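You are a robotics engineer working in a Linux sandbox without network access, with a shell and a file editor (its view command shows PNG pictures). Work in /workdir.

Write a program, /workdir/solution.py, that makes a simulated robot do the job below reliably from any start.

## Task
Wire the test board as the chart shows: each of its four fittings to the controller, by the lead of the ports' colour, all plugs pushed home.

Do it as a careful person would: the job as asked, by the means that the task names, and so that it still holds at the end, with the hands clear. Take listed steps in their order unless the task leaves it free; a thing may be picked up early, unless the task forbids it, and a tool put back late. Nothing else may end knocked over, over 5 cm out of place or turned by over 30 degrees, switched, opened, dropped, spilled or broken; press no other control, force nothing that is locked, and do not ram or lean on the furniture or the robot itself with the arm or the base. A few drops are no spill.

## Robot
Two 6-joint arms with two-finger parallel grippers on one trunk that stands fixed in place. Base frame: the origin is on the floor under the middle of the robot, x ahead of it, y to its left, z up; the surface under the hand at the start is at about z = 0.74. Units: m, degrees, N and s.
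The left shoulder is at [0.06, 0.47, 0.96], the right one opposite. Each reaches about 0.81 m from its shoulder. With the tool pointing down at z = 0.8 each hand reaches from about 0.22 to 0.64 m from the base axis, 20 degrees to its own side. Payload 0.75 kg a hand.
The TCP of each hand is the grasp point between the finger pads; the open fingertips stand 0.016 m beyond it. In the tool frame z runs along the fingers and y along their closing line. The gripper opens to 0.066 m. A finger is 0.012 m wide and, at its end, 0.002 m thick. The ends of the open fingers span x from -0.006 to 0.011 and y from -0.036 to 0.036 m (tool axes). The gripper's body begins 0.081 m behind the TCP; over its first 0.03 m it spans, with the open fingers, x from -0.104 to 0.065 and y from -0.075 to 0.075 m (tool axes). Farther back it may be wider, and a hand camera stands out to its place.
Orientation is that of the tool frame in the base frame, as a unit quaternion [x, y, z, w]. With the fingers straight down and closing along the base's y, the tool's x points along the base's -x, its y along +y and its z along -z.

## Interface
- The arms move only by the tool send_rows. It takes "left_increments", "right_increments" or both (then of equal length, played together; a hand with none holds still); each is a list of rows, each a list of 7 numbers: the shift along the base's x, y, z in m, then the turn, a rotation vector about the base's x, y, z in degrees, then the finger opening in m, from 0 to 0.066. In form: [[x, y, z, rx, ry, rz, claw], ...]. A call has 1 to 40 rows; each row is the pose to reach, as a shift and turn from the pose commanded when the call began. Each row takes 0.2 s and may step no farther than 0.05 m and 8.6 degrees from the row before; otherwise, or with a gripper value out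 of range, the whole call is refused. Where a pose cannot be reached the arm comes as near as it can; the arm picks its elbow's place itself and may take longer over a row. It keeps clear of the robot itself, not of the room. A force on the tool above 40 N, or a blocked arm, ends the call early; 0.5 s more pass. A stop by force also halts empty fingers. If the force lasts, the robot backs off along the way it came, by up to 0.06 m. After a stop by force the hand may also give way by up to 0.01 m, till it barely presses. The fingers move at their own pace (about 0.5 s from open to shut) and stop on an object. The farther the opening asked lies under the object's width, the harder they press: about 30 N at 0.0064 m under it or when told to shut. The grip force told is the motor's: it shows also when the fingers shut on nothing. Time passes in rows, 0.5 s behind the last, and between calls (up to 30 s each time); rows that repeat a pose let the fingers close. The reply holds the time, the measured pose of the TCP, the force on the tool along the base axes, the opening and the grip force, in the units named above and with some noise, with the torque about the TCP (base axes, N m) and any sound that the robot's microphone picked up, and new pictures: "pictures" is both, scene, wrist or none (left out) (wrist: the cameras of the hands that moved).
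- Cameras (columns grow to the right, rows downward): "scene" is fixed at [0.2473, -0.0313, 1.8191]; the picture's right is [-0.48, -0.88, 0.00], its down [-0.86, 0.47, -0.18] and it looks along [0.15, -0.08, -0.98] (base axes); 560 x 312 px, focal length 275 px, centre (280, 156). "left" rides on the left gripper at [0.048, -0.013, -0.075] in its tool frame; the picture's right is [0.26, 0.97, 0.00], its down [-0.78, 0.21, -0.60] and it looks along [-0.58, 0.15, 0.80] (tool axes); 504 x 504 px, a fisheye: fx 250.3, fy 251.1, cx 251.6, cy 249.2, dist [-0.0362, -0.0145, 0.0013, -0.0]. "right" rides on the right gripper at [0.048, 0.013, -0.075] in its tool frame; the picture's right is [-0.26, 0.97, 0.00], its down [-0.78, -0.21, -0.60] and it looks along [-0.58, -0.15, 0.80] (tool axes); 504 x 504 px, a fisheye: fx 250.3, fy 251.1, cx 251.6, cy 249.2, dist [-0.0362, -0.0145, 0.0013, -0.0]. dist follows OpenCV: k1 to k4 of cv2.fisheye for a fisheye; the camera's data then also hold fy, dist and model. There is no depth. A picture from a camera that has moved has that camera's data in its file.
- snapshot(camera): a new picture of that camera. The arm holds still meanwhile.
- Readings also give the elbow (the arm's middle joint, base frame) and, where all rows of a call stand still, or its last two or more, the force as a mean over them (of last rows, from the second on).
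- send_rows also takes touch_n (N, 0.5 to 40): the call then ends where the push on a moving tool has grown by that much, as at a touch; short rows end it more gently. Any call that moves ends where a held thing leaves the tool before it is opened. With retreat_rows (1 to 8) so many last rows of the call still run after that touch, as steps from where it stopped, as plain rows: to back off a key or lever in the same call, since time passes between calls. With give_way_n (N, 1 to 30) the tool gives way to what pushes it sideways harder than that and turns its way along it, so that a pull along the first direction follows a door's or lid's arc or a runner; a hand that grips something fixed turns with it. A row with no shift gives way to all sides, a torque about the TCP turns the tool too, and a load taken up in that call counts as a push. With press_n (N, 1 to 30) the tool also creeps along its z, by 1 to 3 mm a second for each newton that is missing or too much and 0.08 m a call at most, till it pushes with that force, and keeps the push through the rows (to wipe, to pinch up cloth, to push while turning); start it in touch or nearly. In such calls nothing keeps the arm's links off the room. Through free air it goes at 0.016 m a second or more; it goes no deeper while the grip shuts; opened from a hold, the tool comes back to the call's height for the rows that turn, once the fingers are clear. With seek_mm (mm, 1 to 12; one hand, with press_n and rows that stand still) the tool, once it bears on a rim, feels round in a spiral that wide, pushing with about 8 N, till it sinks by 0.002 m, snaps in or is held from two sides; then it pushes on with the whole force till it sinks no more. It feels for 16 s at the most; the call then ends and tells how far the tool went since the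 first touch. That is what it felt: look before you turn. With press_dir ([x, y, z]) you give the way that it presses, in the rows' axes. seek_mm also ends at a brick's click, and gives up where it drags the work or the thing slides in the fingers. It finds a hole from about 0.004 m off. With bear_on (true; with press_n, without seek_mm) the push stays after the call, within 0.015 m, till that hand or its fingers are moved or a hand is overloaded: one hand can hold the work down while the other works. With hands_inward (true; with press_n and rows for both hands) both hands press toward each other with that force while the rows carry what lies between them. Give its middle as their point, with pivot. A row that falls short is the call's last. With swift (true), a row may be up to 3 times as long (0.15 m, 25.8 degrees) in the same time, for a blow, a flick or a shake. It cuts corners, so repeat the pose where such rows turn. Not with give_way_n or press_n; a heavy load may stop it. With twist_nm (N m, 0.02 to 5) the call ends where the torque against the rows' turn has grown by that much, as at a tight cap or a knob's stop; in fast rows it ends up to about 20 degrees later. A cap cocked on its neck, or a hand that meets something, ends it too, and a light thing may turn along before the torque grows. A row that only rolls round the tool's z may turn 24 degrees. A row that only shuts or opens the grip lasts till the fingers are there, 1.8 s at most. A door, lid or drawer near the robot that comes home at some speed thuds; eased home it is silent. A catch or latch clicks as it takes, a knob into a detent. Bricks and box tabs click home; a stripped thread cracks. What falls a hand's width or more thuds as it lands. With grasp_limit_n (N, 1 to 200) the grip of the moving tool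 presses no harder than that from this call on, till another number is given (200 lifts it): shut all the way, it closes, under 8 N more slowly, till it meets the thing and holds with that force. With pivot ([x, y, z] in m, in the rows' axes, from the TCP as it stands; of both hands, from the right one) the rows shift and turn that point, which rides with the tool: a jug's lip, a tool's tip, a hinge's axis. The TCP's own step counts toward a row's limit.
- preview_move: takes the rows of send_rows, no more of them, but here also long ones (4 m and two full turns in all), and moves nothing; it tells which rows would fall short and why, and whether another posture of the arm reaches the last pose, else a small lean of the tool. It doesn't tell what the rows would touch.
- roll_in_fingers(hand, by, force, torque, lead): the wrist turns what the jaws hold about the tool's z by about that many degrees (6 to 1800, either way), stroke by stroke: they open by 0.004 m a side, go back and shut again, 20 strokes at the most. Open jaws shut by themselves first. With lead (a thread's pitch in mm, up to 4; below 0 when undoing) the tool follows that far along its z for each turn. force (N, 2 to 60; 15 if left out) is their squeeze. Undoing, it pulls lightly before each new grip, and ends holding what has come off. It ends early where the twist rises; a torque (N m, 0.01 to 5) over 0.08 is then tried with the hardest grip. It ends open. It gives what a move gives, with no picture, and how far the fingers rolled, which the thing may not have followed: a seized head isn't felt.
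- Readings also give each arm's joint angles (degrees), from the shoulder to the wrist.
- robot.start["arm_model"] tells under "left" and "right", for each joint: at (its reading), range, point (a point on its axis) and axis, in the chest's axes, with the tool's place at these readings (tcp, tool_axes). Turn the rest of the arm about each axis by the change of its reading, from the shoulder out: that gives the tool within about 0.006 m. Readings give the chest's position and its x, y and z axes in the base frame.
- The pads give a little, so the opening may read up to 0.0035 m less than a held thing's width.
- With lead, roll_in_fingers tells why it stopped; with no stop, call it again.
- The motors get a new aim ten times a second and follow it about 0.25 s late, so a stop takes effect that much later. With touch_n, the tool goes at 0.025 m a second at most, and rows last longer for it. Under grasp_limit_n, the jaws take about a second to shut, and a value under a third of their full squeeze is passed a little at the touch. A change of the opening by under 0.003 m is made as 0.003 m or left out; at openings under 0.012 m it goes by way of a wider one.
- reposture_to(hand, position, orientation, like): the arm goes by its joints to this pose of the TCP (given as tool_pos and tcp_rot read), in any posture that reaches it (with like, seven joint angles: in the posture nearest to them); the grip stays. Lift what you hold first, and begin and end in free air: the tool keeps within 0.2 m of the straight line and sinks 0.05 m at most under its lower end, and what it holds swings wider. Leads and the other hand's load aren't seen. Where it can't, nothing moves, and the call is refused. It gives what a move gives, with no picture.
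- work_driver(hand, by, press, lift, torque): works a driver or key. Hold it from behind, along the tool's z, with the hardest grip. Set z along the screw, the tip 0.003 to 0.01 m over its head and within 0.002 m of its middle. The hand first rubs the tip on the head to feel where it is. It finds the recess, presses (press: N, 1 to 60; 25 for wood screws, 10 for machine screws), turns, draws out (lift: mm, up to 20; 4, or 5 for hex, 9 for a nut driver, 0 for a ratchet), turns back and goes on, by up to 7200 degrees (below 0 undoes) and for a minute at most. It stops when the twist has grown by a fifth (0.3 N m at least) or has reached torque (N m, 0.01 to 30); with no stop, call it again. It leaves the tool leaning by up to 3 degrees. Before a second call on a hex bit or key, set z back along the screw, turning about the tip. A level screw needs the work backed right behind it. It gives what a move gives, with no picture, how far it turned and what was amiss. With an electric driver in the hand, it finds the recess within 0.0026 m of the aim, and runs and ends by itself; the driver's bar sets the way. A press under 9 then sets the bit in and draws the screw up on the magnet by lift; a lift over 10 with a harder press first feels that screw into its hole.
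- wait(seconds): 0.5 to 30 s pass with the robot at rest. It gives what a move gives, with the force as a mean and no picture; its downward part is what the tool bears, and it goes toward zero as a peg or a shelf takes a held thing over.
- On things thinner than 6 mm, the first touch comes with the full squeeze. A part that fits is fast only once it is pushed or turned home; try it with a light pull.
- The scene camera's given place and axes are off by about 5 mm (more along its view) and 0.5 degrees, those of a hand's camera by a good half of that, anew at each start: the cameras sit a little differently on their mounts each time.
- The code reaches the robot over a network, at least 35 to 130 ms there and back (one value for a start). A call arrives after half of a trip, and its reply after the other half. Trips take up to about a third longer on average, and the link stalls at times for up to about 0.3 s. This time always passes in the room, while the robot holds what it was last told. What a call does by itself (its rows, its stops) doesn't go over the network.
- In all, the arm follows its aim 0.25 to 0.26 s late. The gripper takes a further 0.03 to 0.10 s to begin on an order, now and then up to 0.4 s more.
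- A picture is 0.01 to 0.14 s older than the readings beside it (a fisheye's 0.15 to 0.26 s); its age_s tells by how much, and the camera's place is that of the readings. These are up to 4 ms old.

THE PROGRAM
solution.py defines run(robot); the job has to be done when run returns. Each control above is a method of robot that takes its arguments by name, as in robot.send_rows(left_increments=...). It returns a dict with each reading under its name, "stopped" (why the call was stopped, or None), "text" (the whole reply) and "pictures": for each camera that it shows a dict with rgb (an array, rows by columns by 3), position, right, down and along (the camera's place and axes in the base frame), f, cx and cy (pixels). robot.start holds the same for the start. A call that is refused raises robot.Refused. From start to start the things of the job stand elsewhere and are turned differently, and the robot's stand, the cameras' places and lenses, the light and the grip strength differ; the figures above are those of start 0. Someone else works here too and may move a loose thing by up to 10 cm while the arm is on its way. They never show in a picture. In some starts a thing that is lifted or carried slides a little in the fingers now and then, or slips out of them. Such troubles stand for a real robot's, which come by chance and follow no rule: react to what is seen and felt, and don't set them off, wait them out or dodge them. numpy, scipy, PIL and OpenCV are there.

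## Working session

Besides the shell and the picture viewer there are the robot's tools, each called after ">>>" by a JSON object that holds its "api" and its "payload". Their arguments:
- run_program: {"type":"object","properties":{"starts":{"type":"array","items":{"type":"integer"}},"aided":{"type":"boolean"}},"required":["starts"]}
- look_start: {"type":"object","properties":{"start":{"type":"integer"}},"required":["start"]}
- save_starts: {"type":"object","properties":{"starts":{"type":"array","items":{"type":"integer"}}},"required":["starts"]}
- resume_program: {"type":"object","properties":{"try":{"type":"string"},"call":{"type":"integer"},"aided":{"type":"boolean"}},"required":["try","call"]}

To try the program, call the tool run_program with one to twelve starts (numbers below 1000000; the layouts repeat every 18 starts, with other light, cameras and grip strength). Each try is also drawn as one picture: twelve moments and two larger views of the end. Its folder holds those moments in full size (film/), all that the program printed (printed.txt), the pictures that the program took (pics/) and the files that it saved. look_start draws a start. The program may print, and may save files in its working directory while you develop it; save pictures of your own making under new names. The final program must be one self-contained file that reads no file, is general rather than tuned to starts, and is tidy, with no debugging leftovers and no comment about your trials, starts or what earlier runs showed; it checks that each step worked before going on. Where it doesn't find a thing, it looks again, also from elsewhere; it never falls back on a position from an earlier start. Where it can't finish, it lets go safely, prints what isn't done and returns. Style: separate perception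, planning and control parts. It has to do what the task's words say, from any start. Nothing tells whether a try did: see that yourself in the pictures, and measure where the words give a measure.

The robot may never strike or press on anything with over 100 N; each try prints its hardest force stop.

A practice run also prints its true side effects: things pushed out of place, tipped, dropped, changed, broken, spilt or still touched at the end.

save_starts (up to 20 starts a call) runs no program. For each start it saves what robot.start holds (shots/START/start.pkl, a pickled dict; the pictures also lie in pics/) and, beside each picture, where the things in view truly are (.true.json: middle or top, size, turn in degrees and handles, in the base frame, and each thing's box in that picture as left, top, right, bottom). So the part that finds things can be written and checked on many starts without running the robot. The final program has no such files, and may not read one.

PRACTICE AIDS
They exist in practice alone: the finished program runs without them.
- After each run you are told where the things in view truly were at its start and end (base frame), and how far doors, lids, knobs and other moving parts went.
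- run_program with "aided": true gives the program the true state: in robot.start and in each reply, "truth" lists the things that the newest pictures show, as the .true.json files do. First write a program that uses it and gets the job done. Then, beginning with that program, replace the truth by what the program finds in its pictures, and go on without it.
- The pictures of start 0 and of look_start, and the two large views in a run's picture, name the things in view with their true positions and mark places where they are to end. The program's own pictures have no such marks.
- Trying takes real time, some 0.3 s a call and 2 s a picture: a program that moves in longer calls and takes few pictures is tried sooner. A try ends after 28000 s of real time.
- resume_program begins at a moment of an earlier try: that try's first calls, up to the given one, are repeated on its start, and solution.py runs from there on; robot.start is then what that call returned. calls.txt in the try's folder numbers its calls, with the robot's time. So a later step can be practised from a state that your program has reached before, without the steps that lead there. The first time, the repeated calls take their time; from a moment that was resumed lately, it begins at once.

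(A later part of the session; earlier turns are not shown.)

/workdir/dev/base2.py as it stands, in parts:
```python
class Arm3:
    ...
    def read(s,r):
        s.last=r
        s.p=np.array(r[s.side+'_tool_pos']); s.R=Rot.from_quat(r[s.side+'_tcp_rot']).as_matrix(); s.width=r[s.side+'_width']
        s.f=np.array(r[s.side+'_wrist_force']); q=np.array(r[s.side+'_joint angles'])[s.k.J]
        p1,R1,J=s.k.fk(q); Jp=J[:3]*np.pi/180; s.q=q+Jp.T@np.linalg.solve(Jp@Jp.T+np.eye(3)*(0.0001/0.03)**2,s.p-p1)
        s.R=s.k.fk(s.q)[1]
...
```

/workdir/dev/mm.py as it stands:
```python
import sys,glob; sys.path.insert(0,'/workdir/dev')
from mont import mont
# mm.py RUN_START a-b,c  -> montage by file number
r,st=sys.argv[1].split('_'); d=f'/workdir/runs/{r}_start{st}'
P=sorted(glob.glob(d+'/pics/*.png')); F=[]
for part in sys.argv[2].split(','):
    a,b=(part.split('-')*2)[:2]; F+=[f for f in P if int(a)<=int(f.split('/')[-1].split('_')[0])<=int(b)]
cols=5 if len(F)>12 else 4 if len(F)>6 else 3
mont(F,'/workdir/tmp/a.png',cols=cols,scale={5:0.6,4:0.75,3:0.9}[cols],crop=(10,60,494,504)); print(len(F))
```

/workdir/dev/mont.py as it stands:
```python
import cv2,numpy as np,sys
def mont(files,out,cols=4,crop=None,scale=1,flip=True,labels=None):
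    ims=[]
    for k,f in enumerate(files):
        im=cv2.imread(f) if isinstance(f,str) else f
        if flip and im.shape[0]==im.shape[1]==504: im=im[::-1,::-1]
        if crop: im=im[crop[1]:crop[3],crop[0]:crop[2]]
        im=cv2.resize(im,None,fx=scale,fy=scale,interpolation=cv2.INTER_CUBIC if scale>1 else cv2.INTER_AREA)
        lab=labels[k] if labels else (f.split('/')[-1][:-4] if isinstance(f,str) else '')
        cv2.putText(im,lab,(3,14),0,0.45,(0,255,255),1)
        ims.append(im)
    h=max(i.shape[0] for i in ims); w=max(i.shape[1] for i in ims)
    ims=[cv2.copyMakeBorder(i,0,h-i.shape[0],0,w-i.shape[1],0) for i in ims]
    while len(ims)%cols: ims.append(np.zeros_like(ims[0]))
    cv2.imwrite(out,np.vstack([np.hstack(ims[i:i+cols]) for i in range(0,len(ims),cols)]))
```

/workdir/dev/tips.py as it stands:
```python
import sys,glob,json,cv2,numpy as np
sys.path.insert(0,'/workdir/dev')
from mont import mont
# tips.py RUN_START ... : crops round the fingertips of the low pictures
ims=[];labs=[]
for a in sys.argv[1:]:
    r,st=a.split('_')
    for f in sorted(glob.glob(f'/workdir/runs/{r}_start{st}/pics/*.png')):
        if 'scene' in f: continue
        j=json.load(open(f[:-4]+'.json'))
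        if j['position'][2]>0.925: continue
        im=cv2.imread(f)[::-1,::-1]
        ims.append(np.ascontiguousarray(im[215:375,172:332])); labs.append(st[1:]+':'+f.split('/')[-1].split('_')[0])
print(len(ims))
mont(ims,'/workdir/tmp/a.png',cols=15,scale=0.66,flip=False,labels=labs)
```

View /workdir/tmp/b1.png

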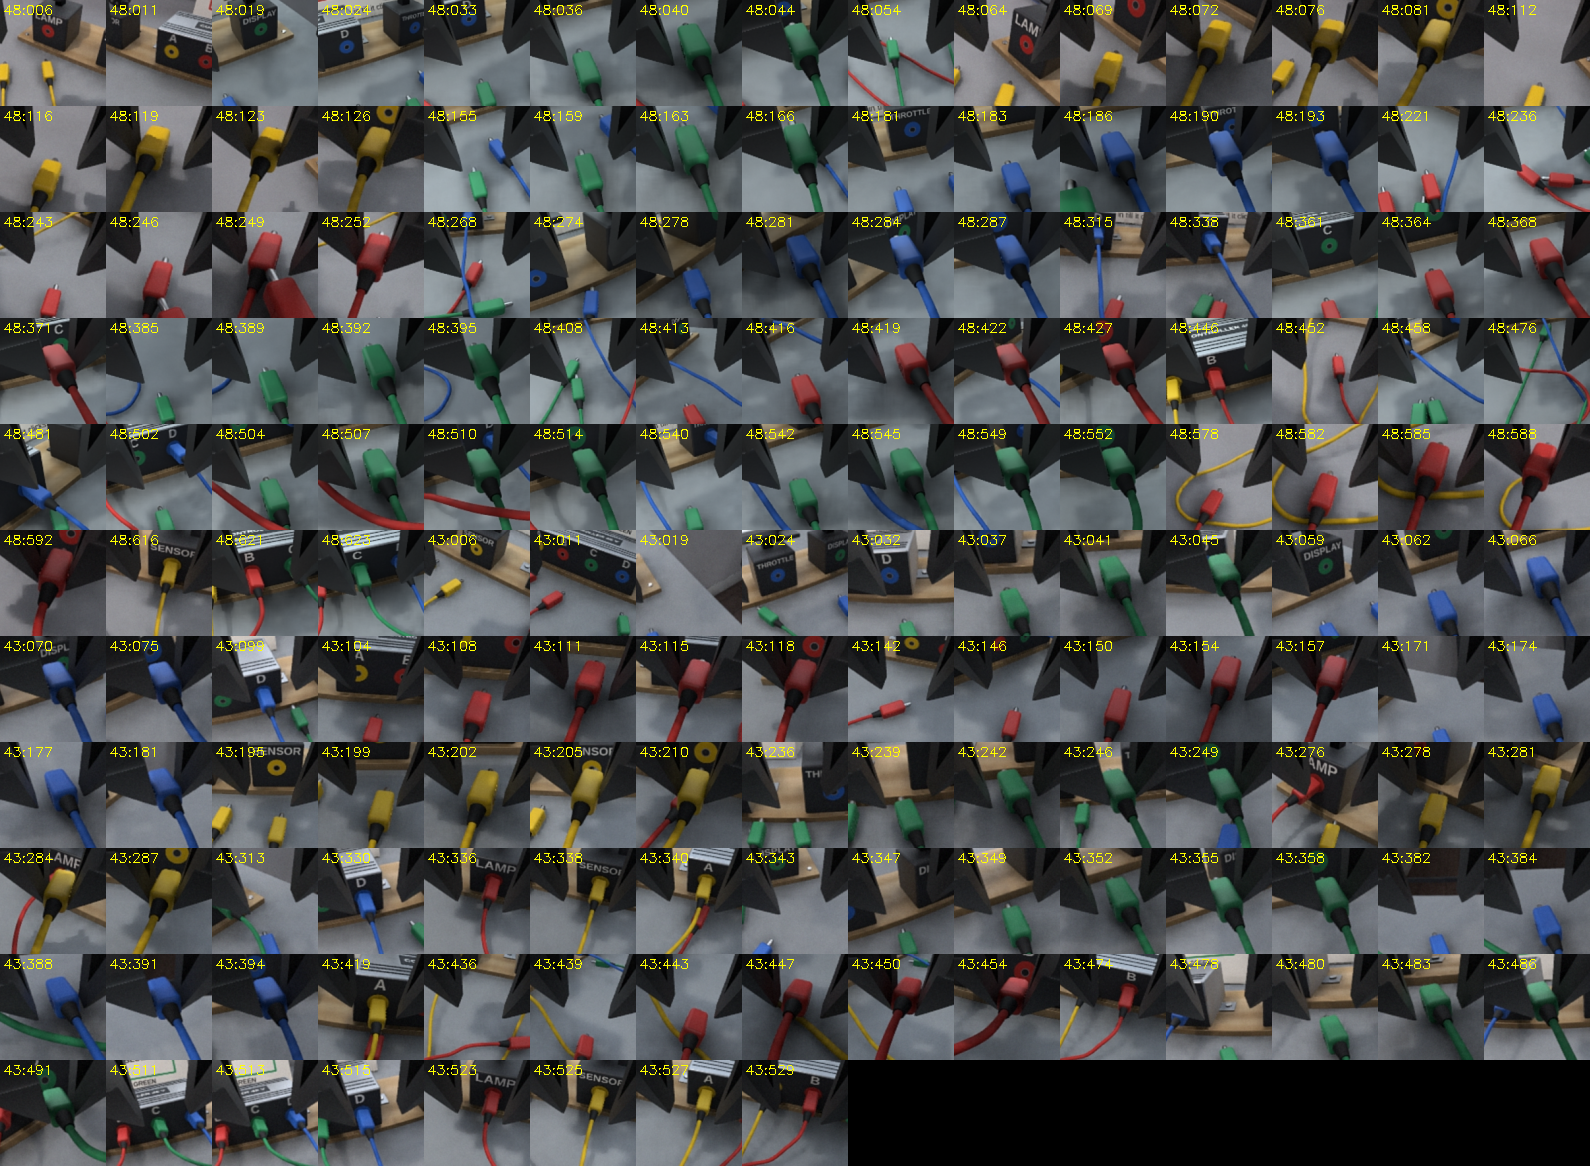

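View /workdir/tmp/b2.png

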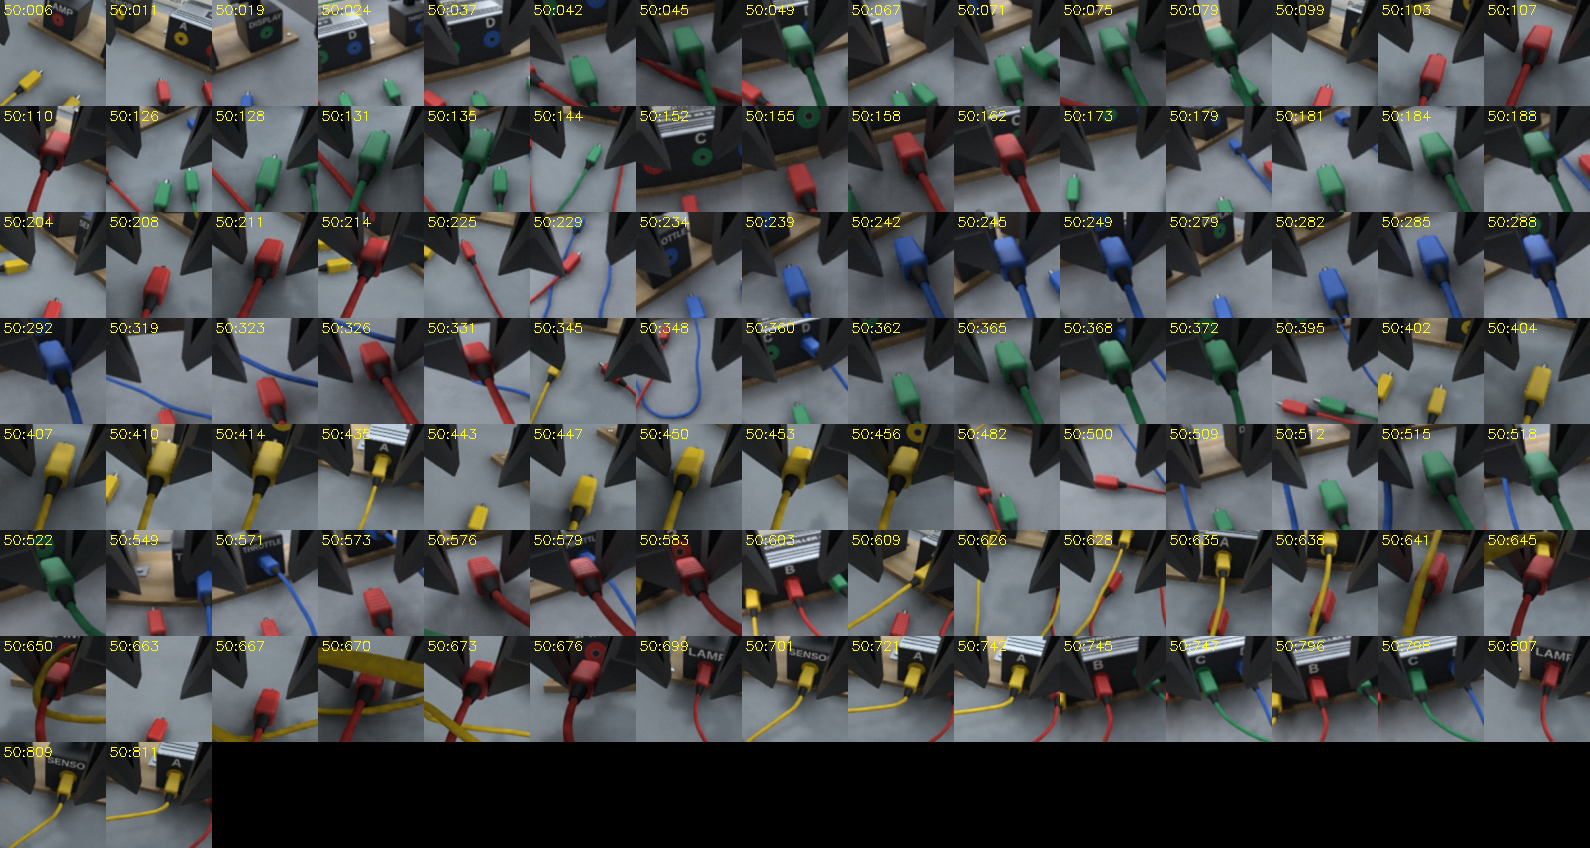

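View /workdir/tmp/b3.png

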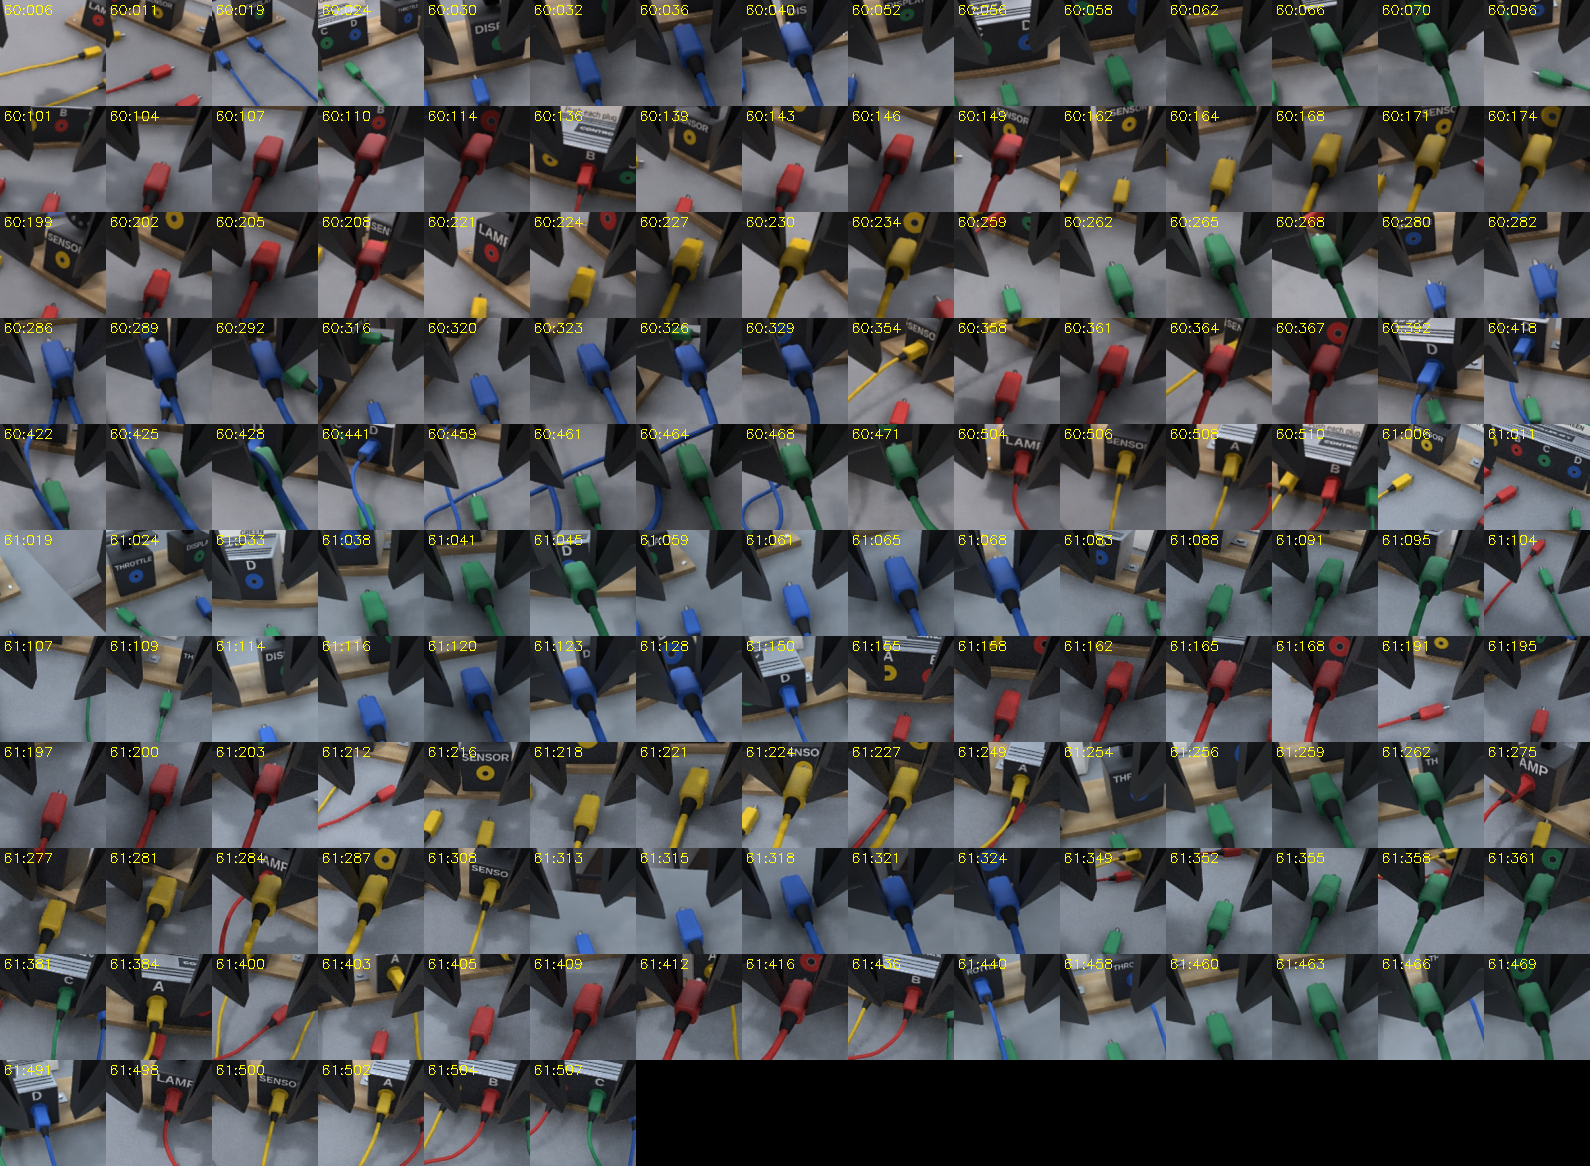

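View /workdir/tmp/b4.png

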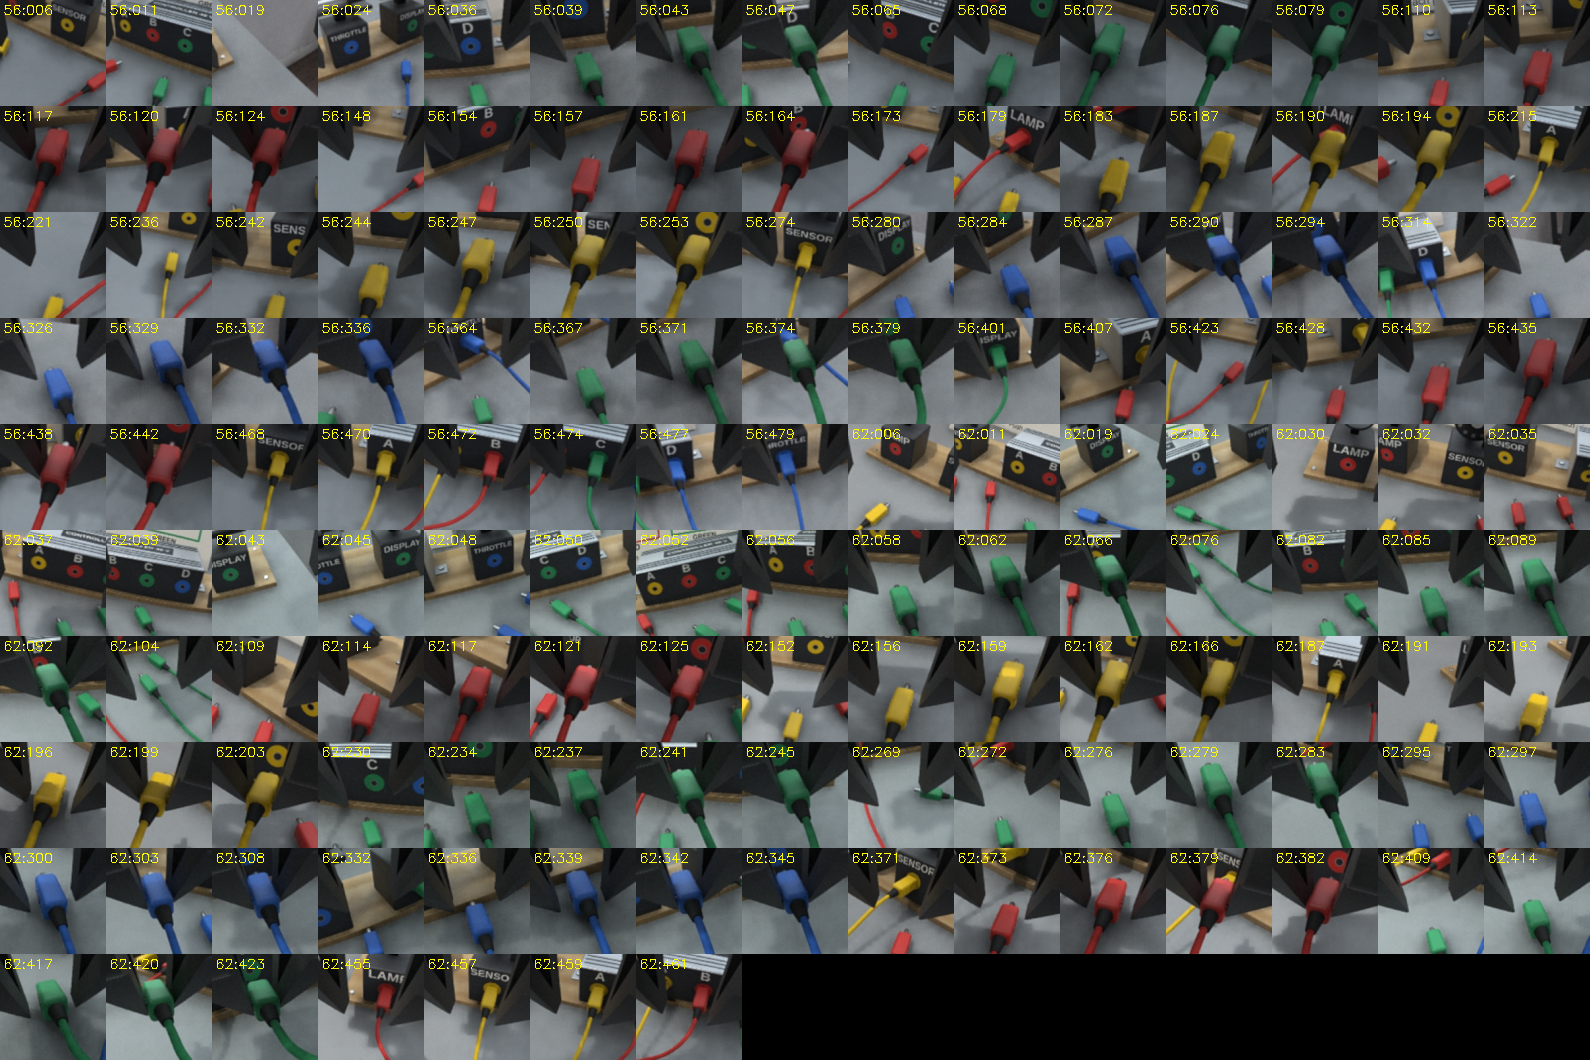

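```bash
cd /workdir && python3 dev/mm.py 050_543 249,270-275,308-347 && cp tmp/a.png tmp/b1.png && python3 dev/mm.py 050_550 650,676,695-811 && cp tmp/a.png tmp/b2.png; sed -n 1486,1520p solution.py
```

```text
11
23
            if all(len(lead.ends) == 2 for lead in pair) and any(lead.loose for lead in pair):
                knot = self.tangle(colours, pair)
                if knot and first and not len(crossings(*knot.cords)[0]):
                    self.crossed.remove(colours)
                elif knot:
                    tangles.append(knot)
        return tangles

    def standout(self, port):
        """How far the plug in a port looks to stand out. If it is gone, the port is marked free and None returned."""
        for shift in (0.0, 0.025, -0.025):
            view = self.look_at(port.side, port.centre + frame(self.board.heading) @ [0, shift, 0])
            bare = any(colour == port.colour and np.linalg.norm(centre - port.centre) < 0.02
                       for colour, centre in find_rings(view, self.board.heading))
            standout = None if bare else plug_standout(view, port.colour, self.board.seat(port))
            if standout is not None:
                return standout
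            if bare:
                break
        port.plugged = False
        self.forget(port.colour)
        self.hints.append((port.colour, port.centre - 0.03 * self.board.axis))
        return None

    # ------------------------------------------------------------ one plug

    def hover(self, arm, colour, plug, grip):
        """Goes over a plug and looks. Returns the picture and the plug as it lies now; None if it is not there."""
        tool = within_reach(arm.model, grip.tool(plug).shifted(0.075 * UP - 0.015 * plug.R[:, 0]))
        arm.opening = OPENING
        arm.move(within_reach(arm.model, Pose([*tool.p[:2], VIEW_Z], tool.R)))
        arm.move(tool)
        view = self.look(arm)
        self.loose[colour].remove(plug)
        self.hints.append((colour, plug.p))
```

View /workdir/tmp/b1.png

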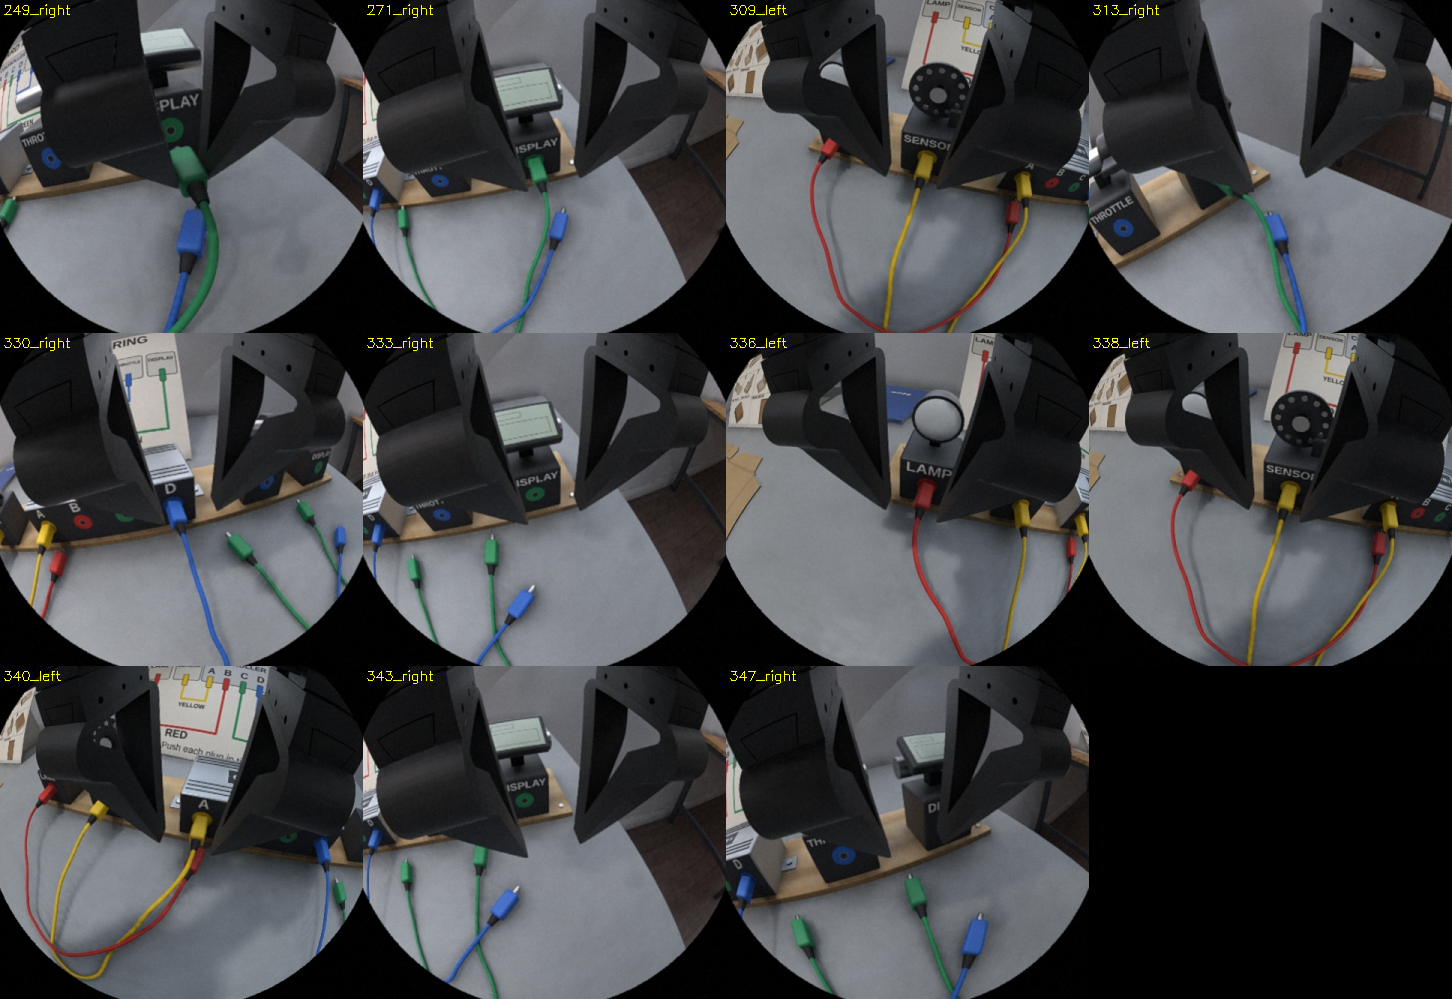

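View /workdir/tmp/b2.png

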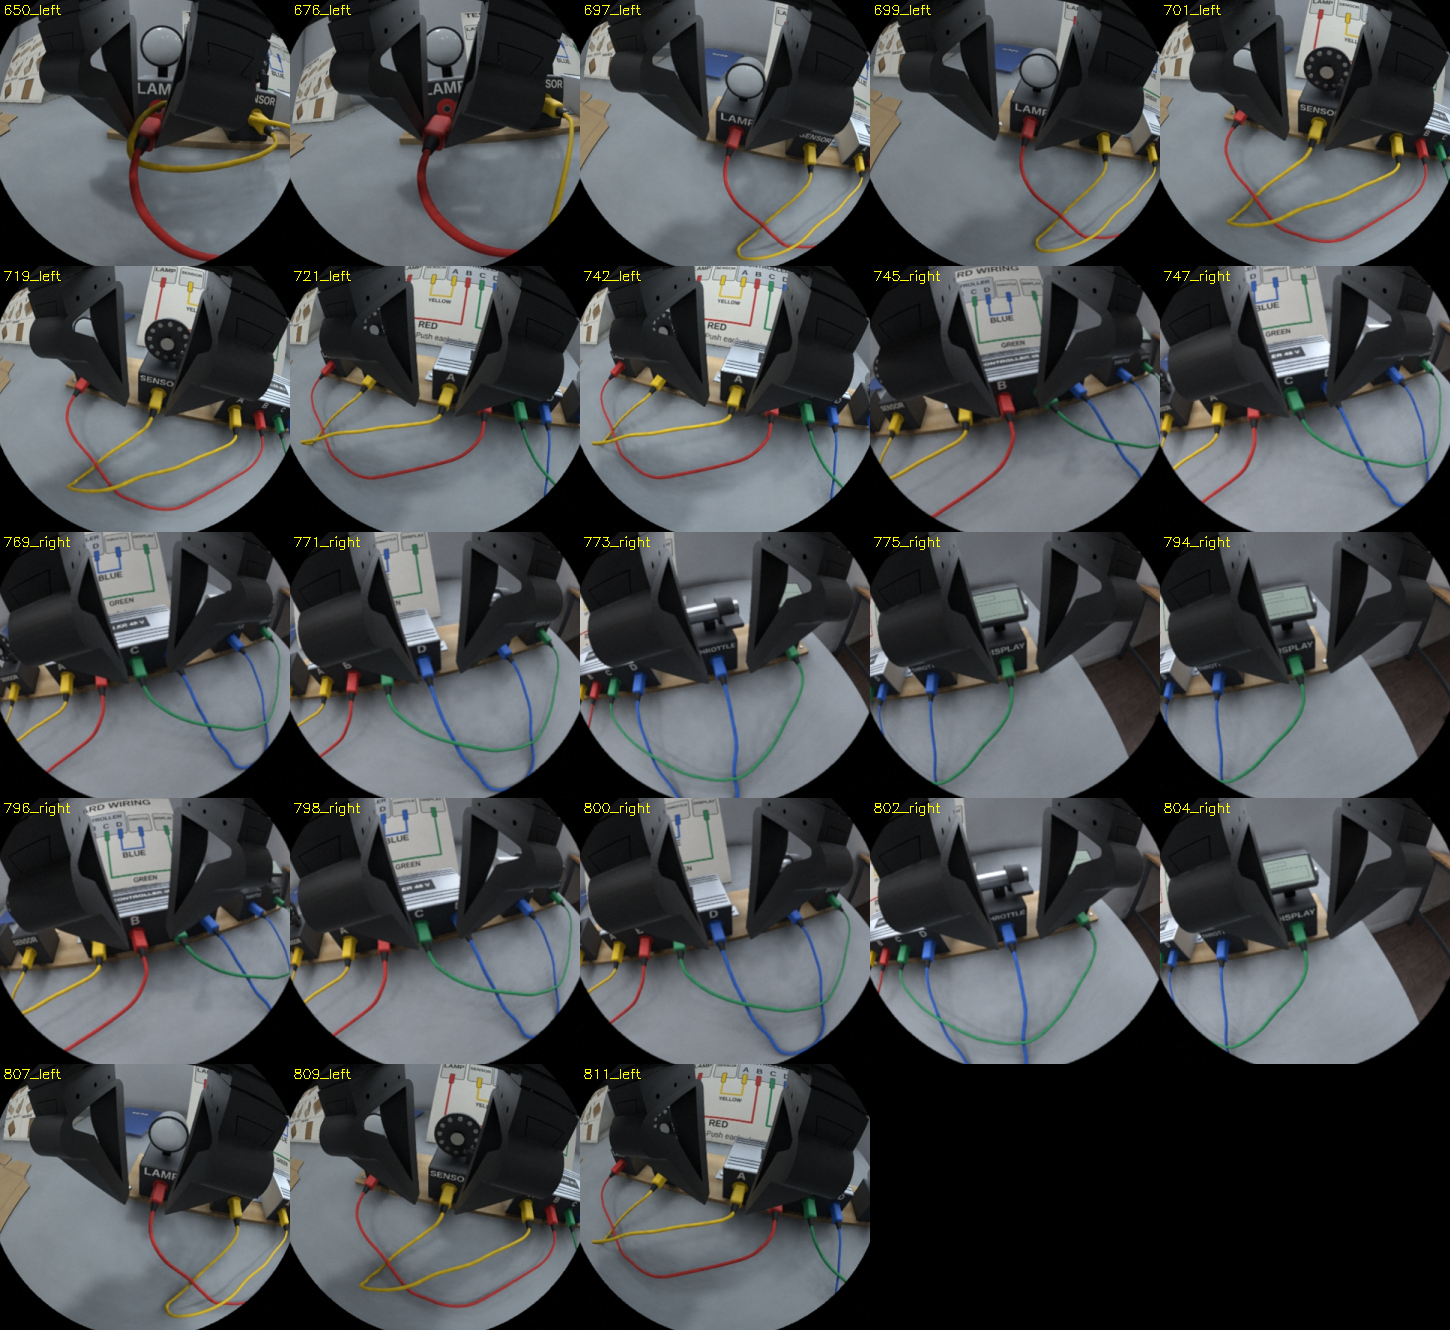

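```bash
cd /workdir && sed -i 's/cols=15,scale=0.66/cols=20,scale=0.5/' dev/tips.py && python3 dev/tips.py 050_540 050_541 050_544 050_545 && cp tmp/a.png tmp/b1.png && python3 dev/tips.py 050_546 050_547 050_549 050_551 && cp tmp/a.png tmp/b2.png && python3 dev/tips.py 051_552 051_553 051_554 051_555 && cp tmp/a.png tmp/b3.png && python3 dev/tips.py 051_557 051_558 051_559 051_563 && cp tmp/a.png tmp/b4.png
```

```text
244
229
248
255
```

View /workdir/tmp/b1.png

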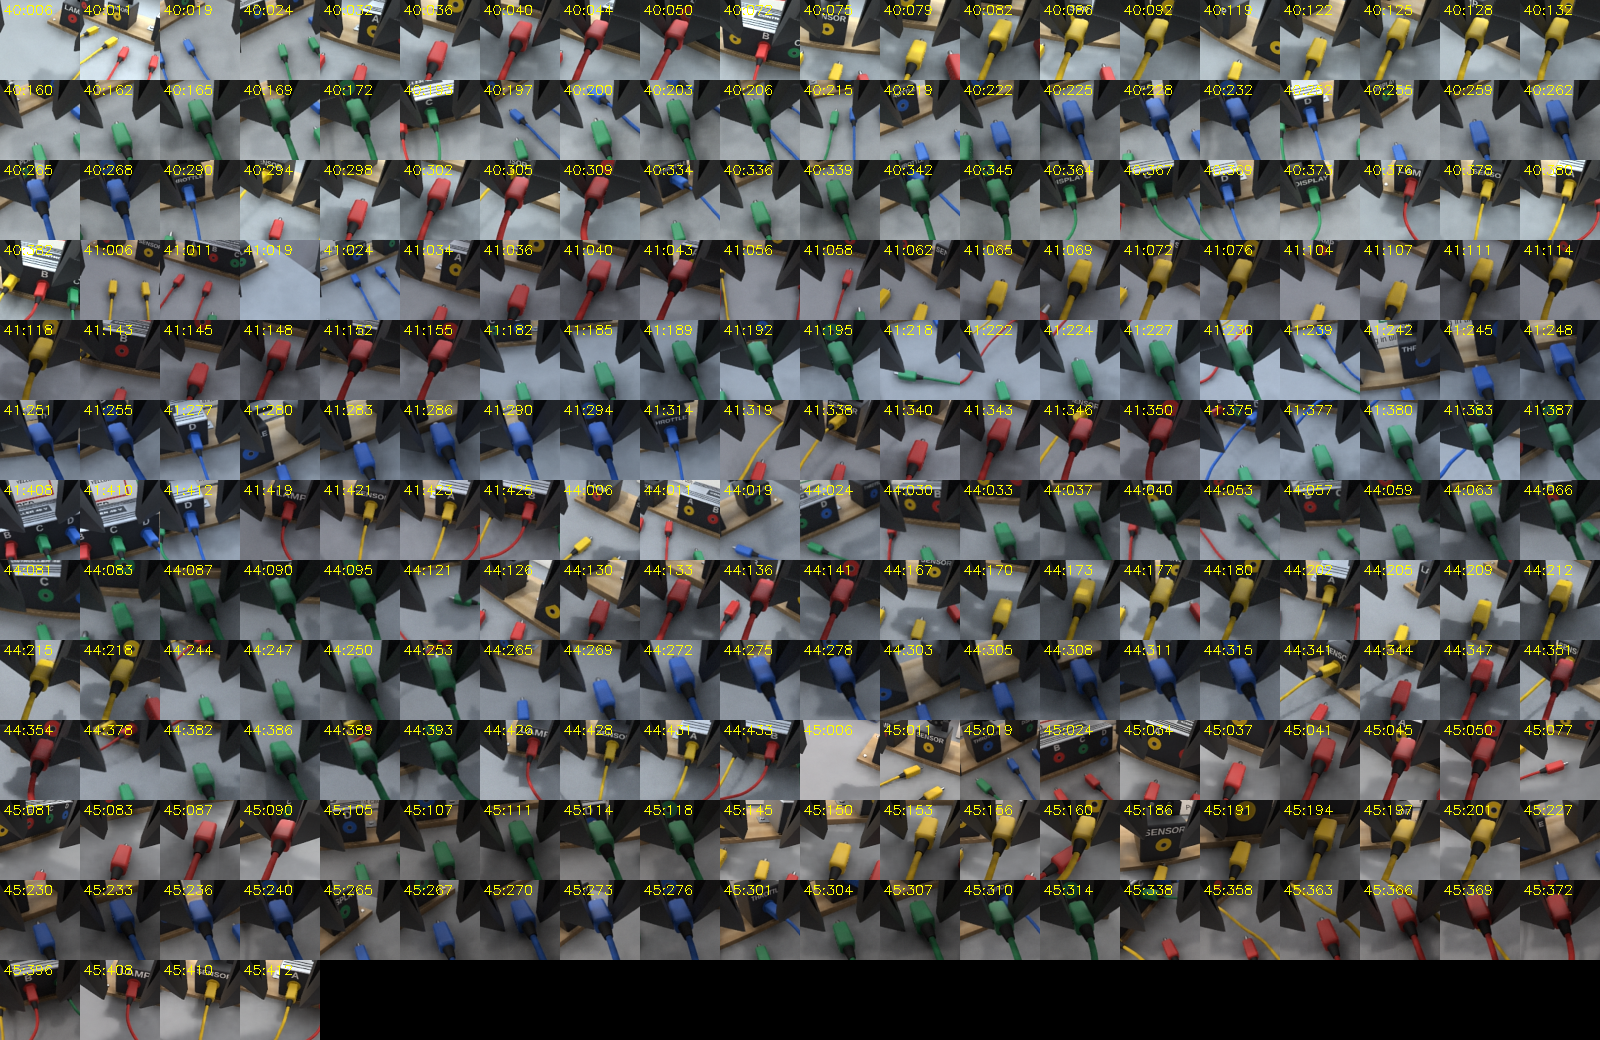

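View /workdir/tmp/b2.png

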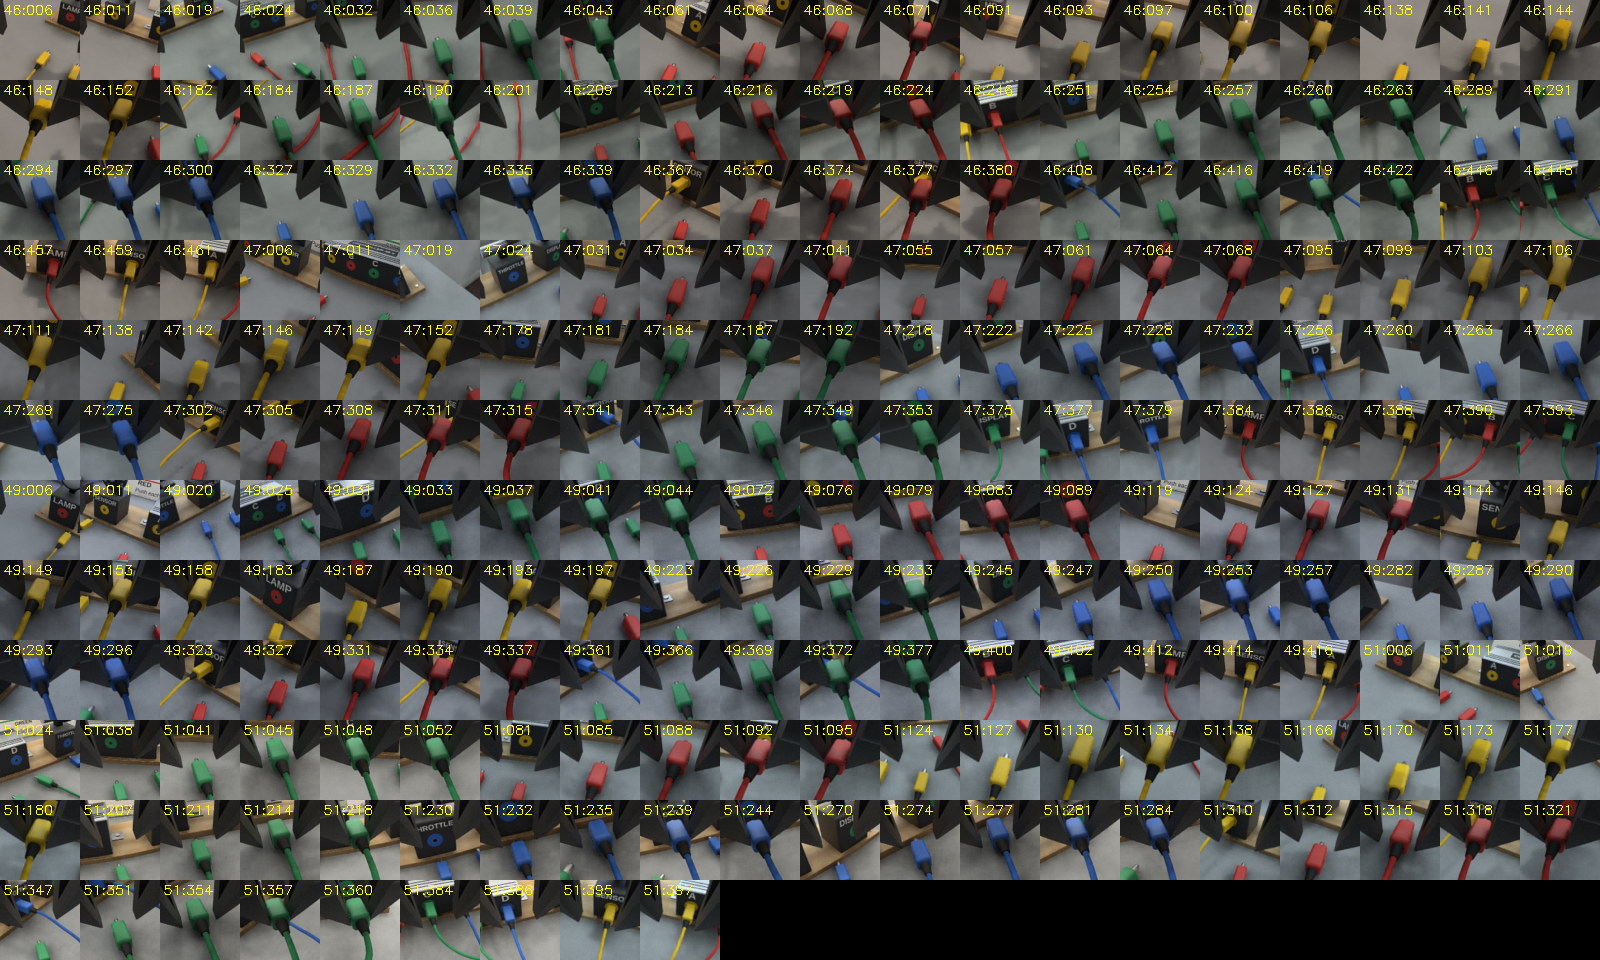

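View /workdir/tmp/b3.png

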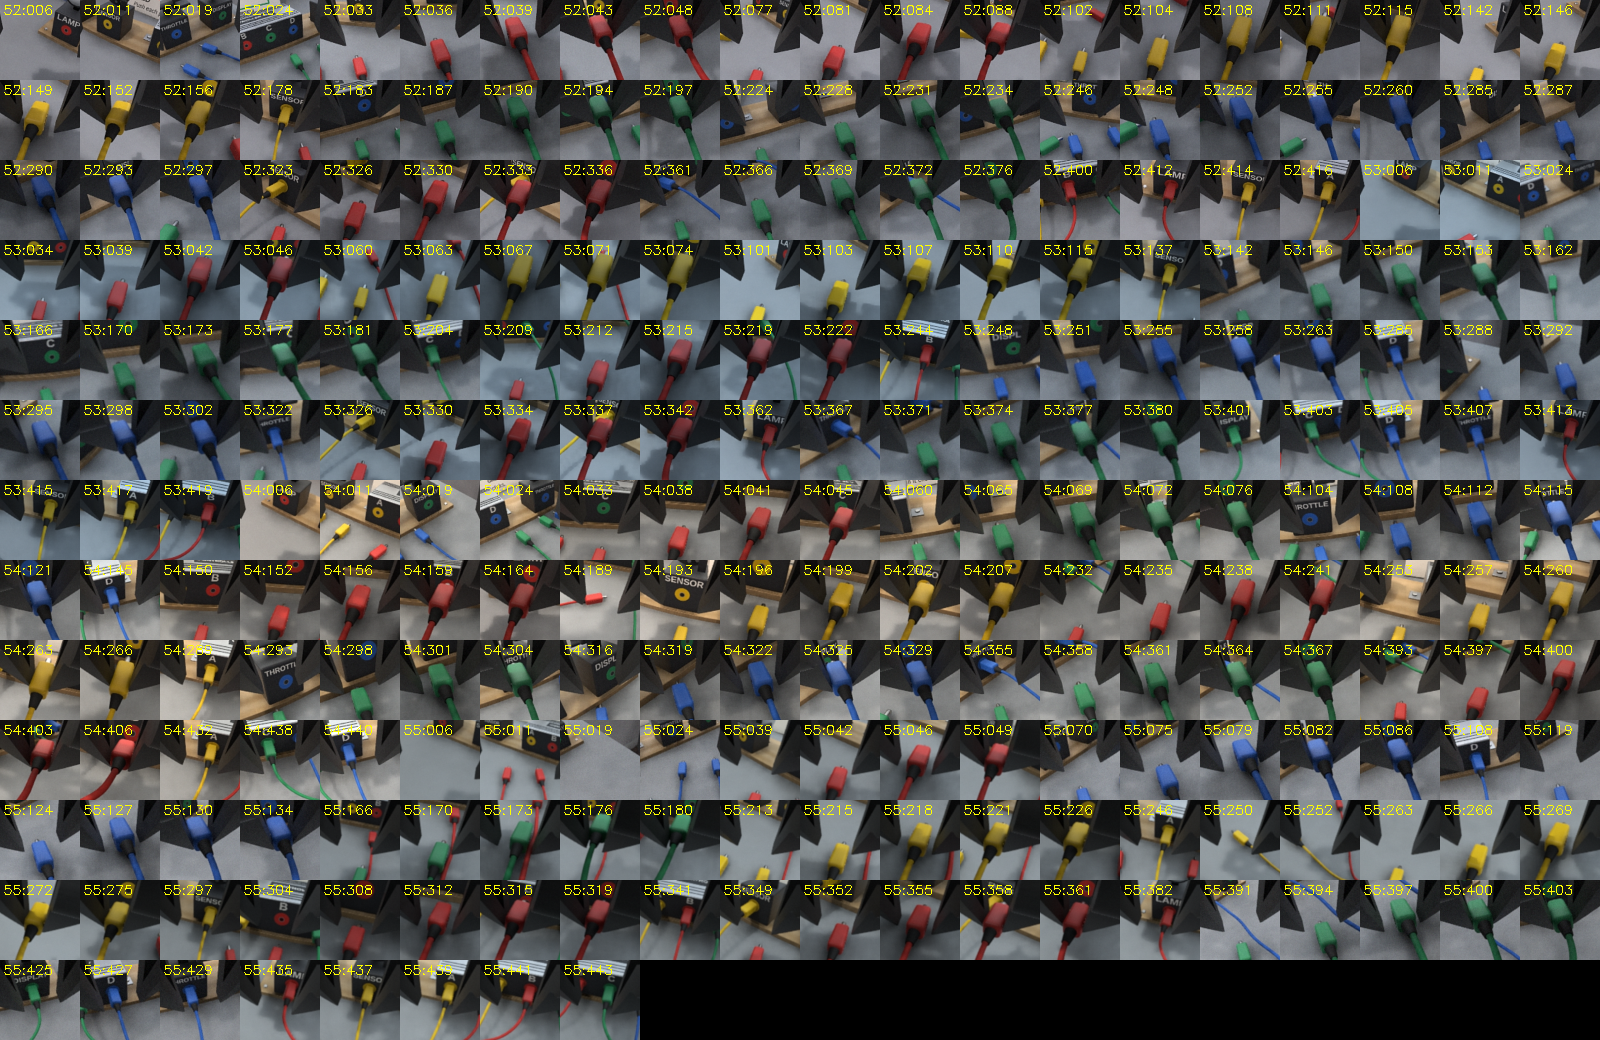

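View /workdir/tmp/b4.png

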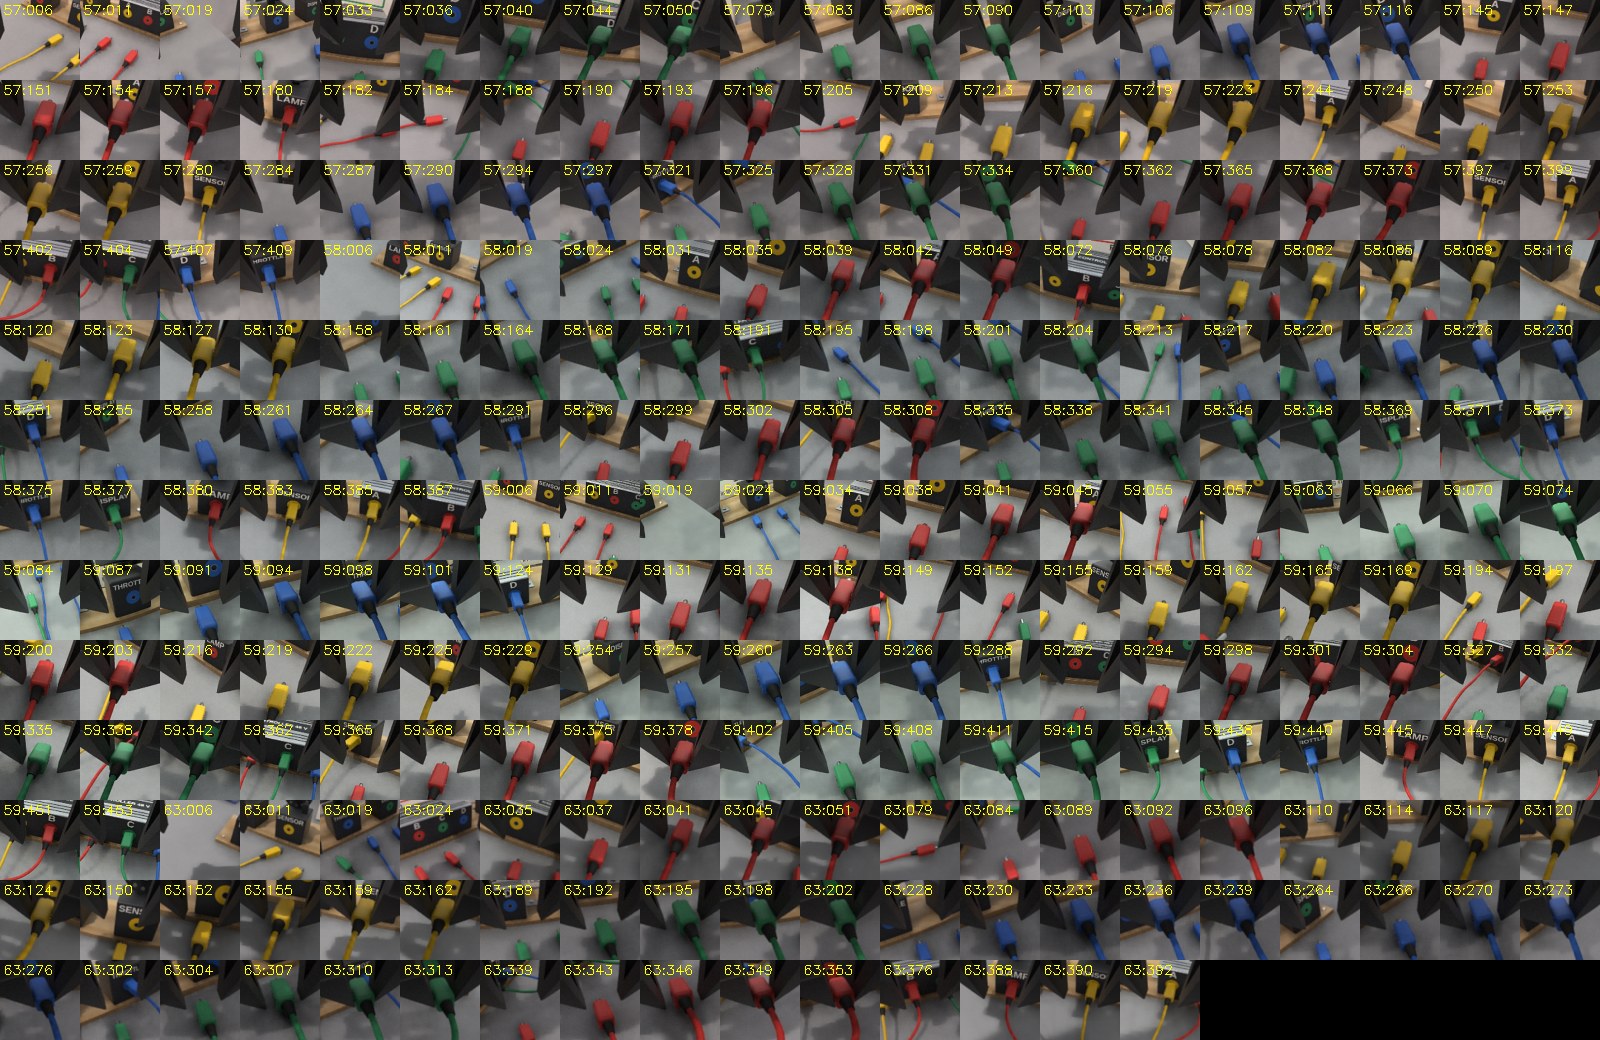

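```bash
cd /workdir && md5sum solution.py runs/050_start540/solution.py runs/051_start563/solution.py && python3 -c "import ast;ast.parse(open('solution.py').read());print('parses')" && grep -c "open(\|pickle\|truth\|imwrite" solution.py
```

```text
03e22a63f41d8664e14337e0aa532a04  solution.py
03e22a63f41d8664e14337e0aa532a04  runs/050_start540/solution.py
03e22a63f41d8664e14337e0aa532a04  runs/051_start563/solution.py
parses
0
```

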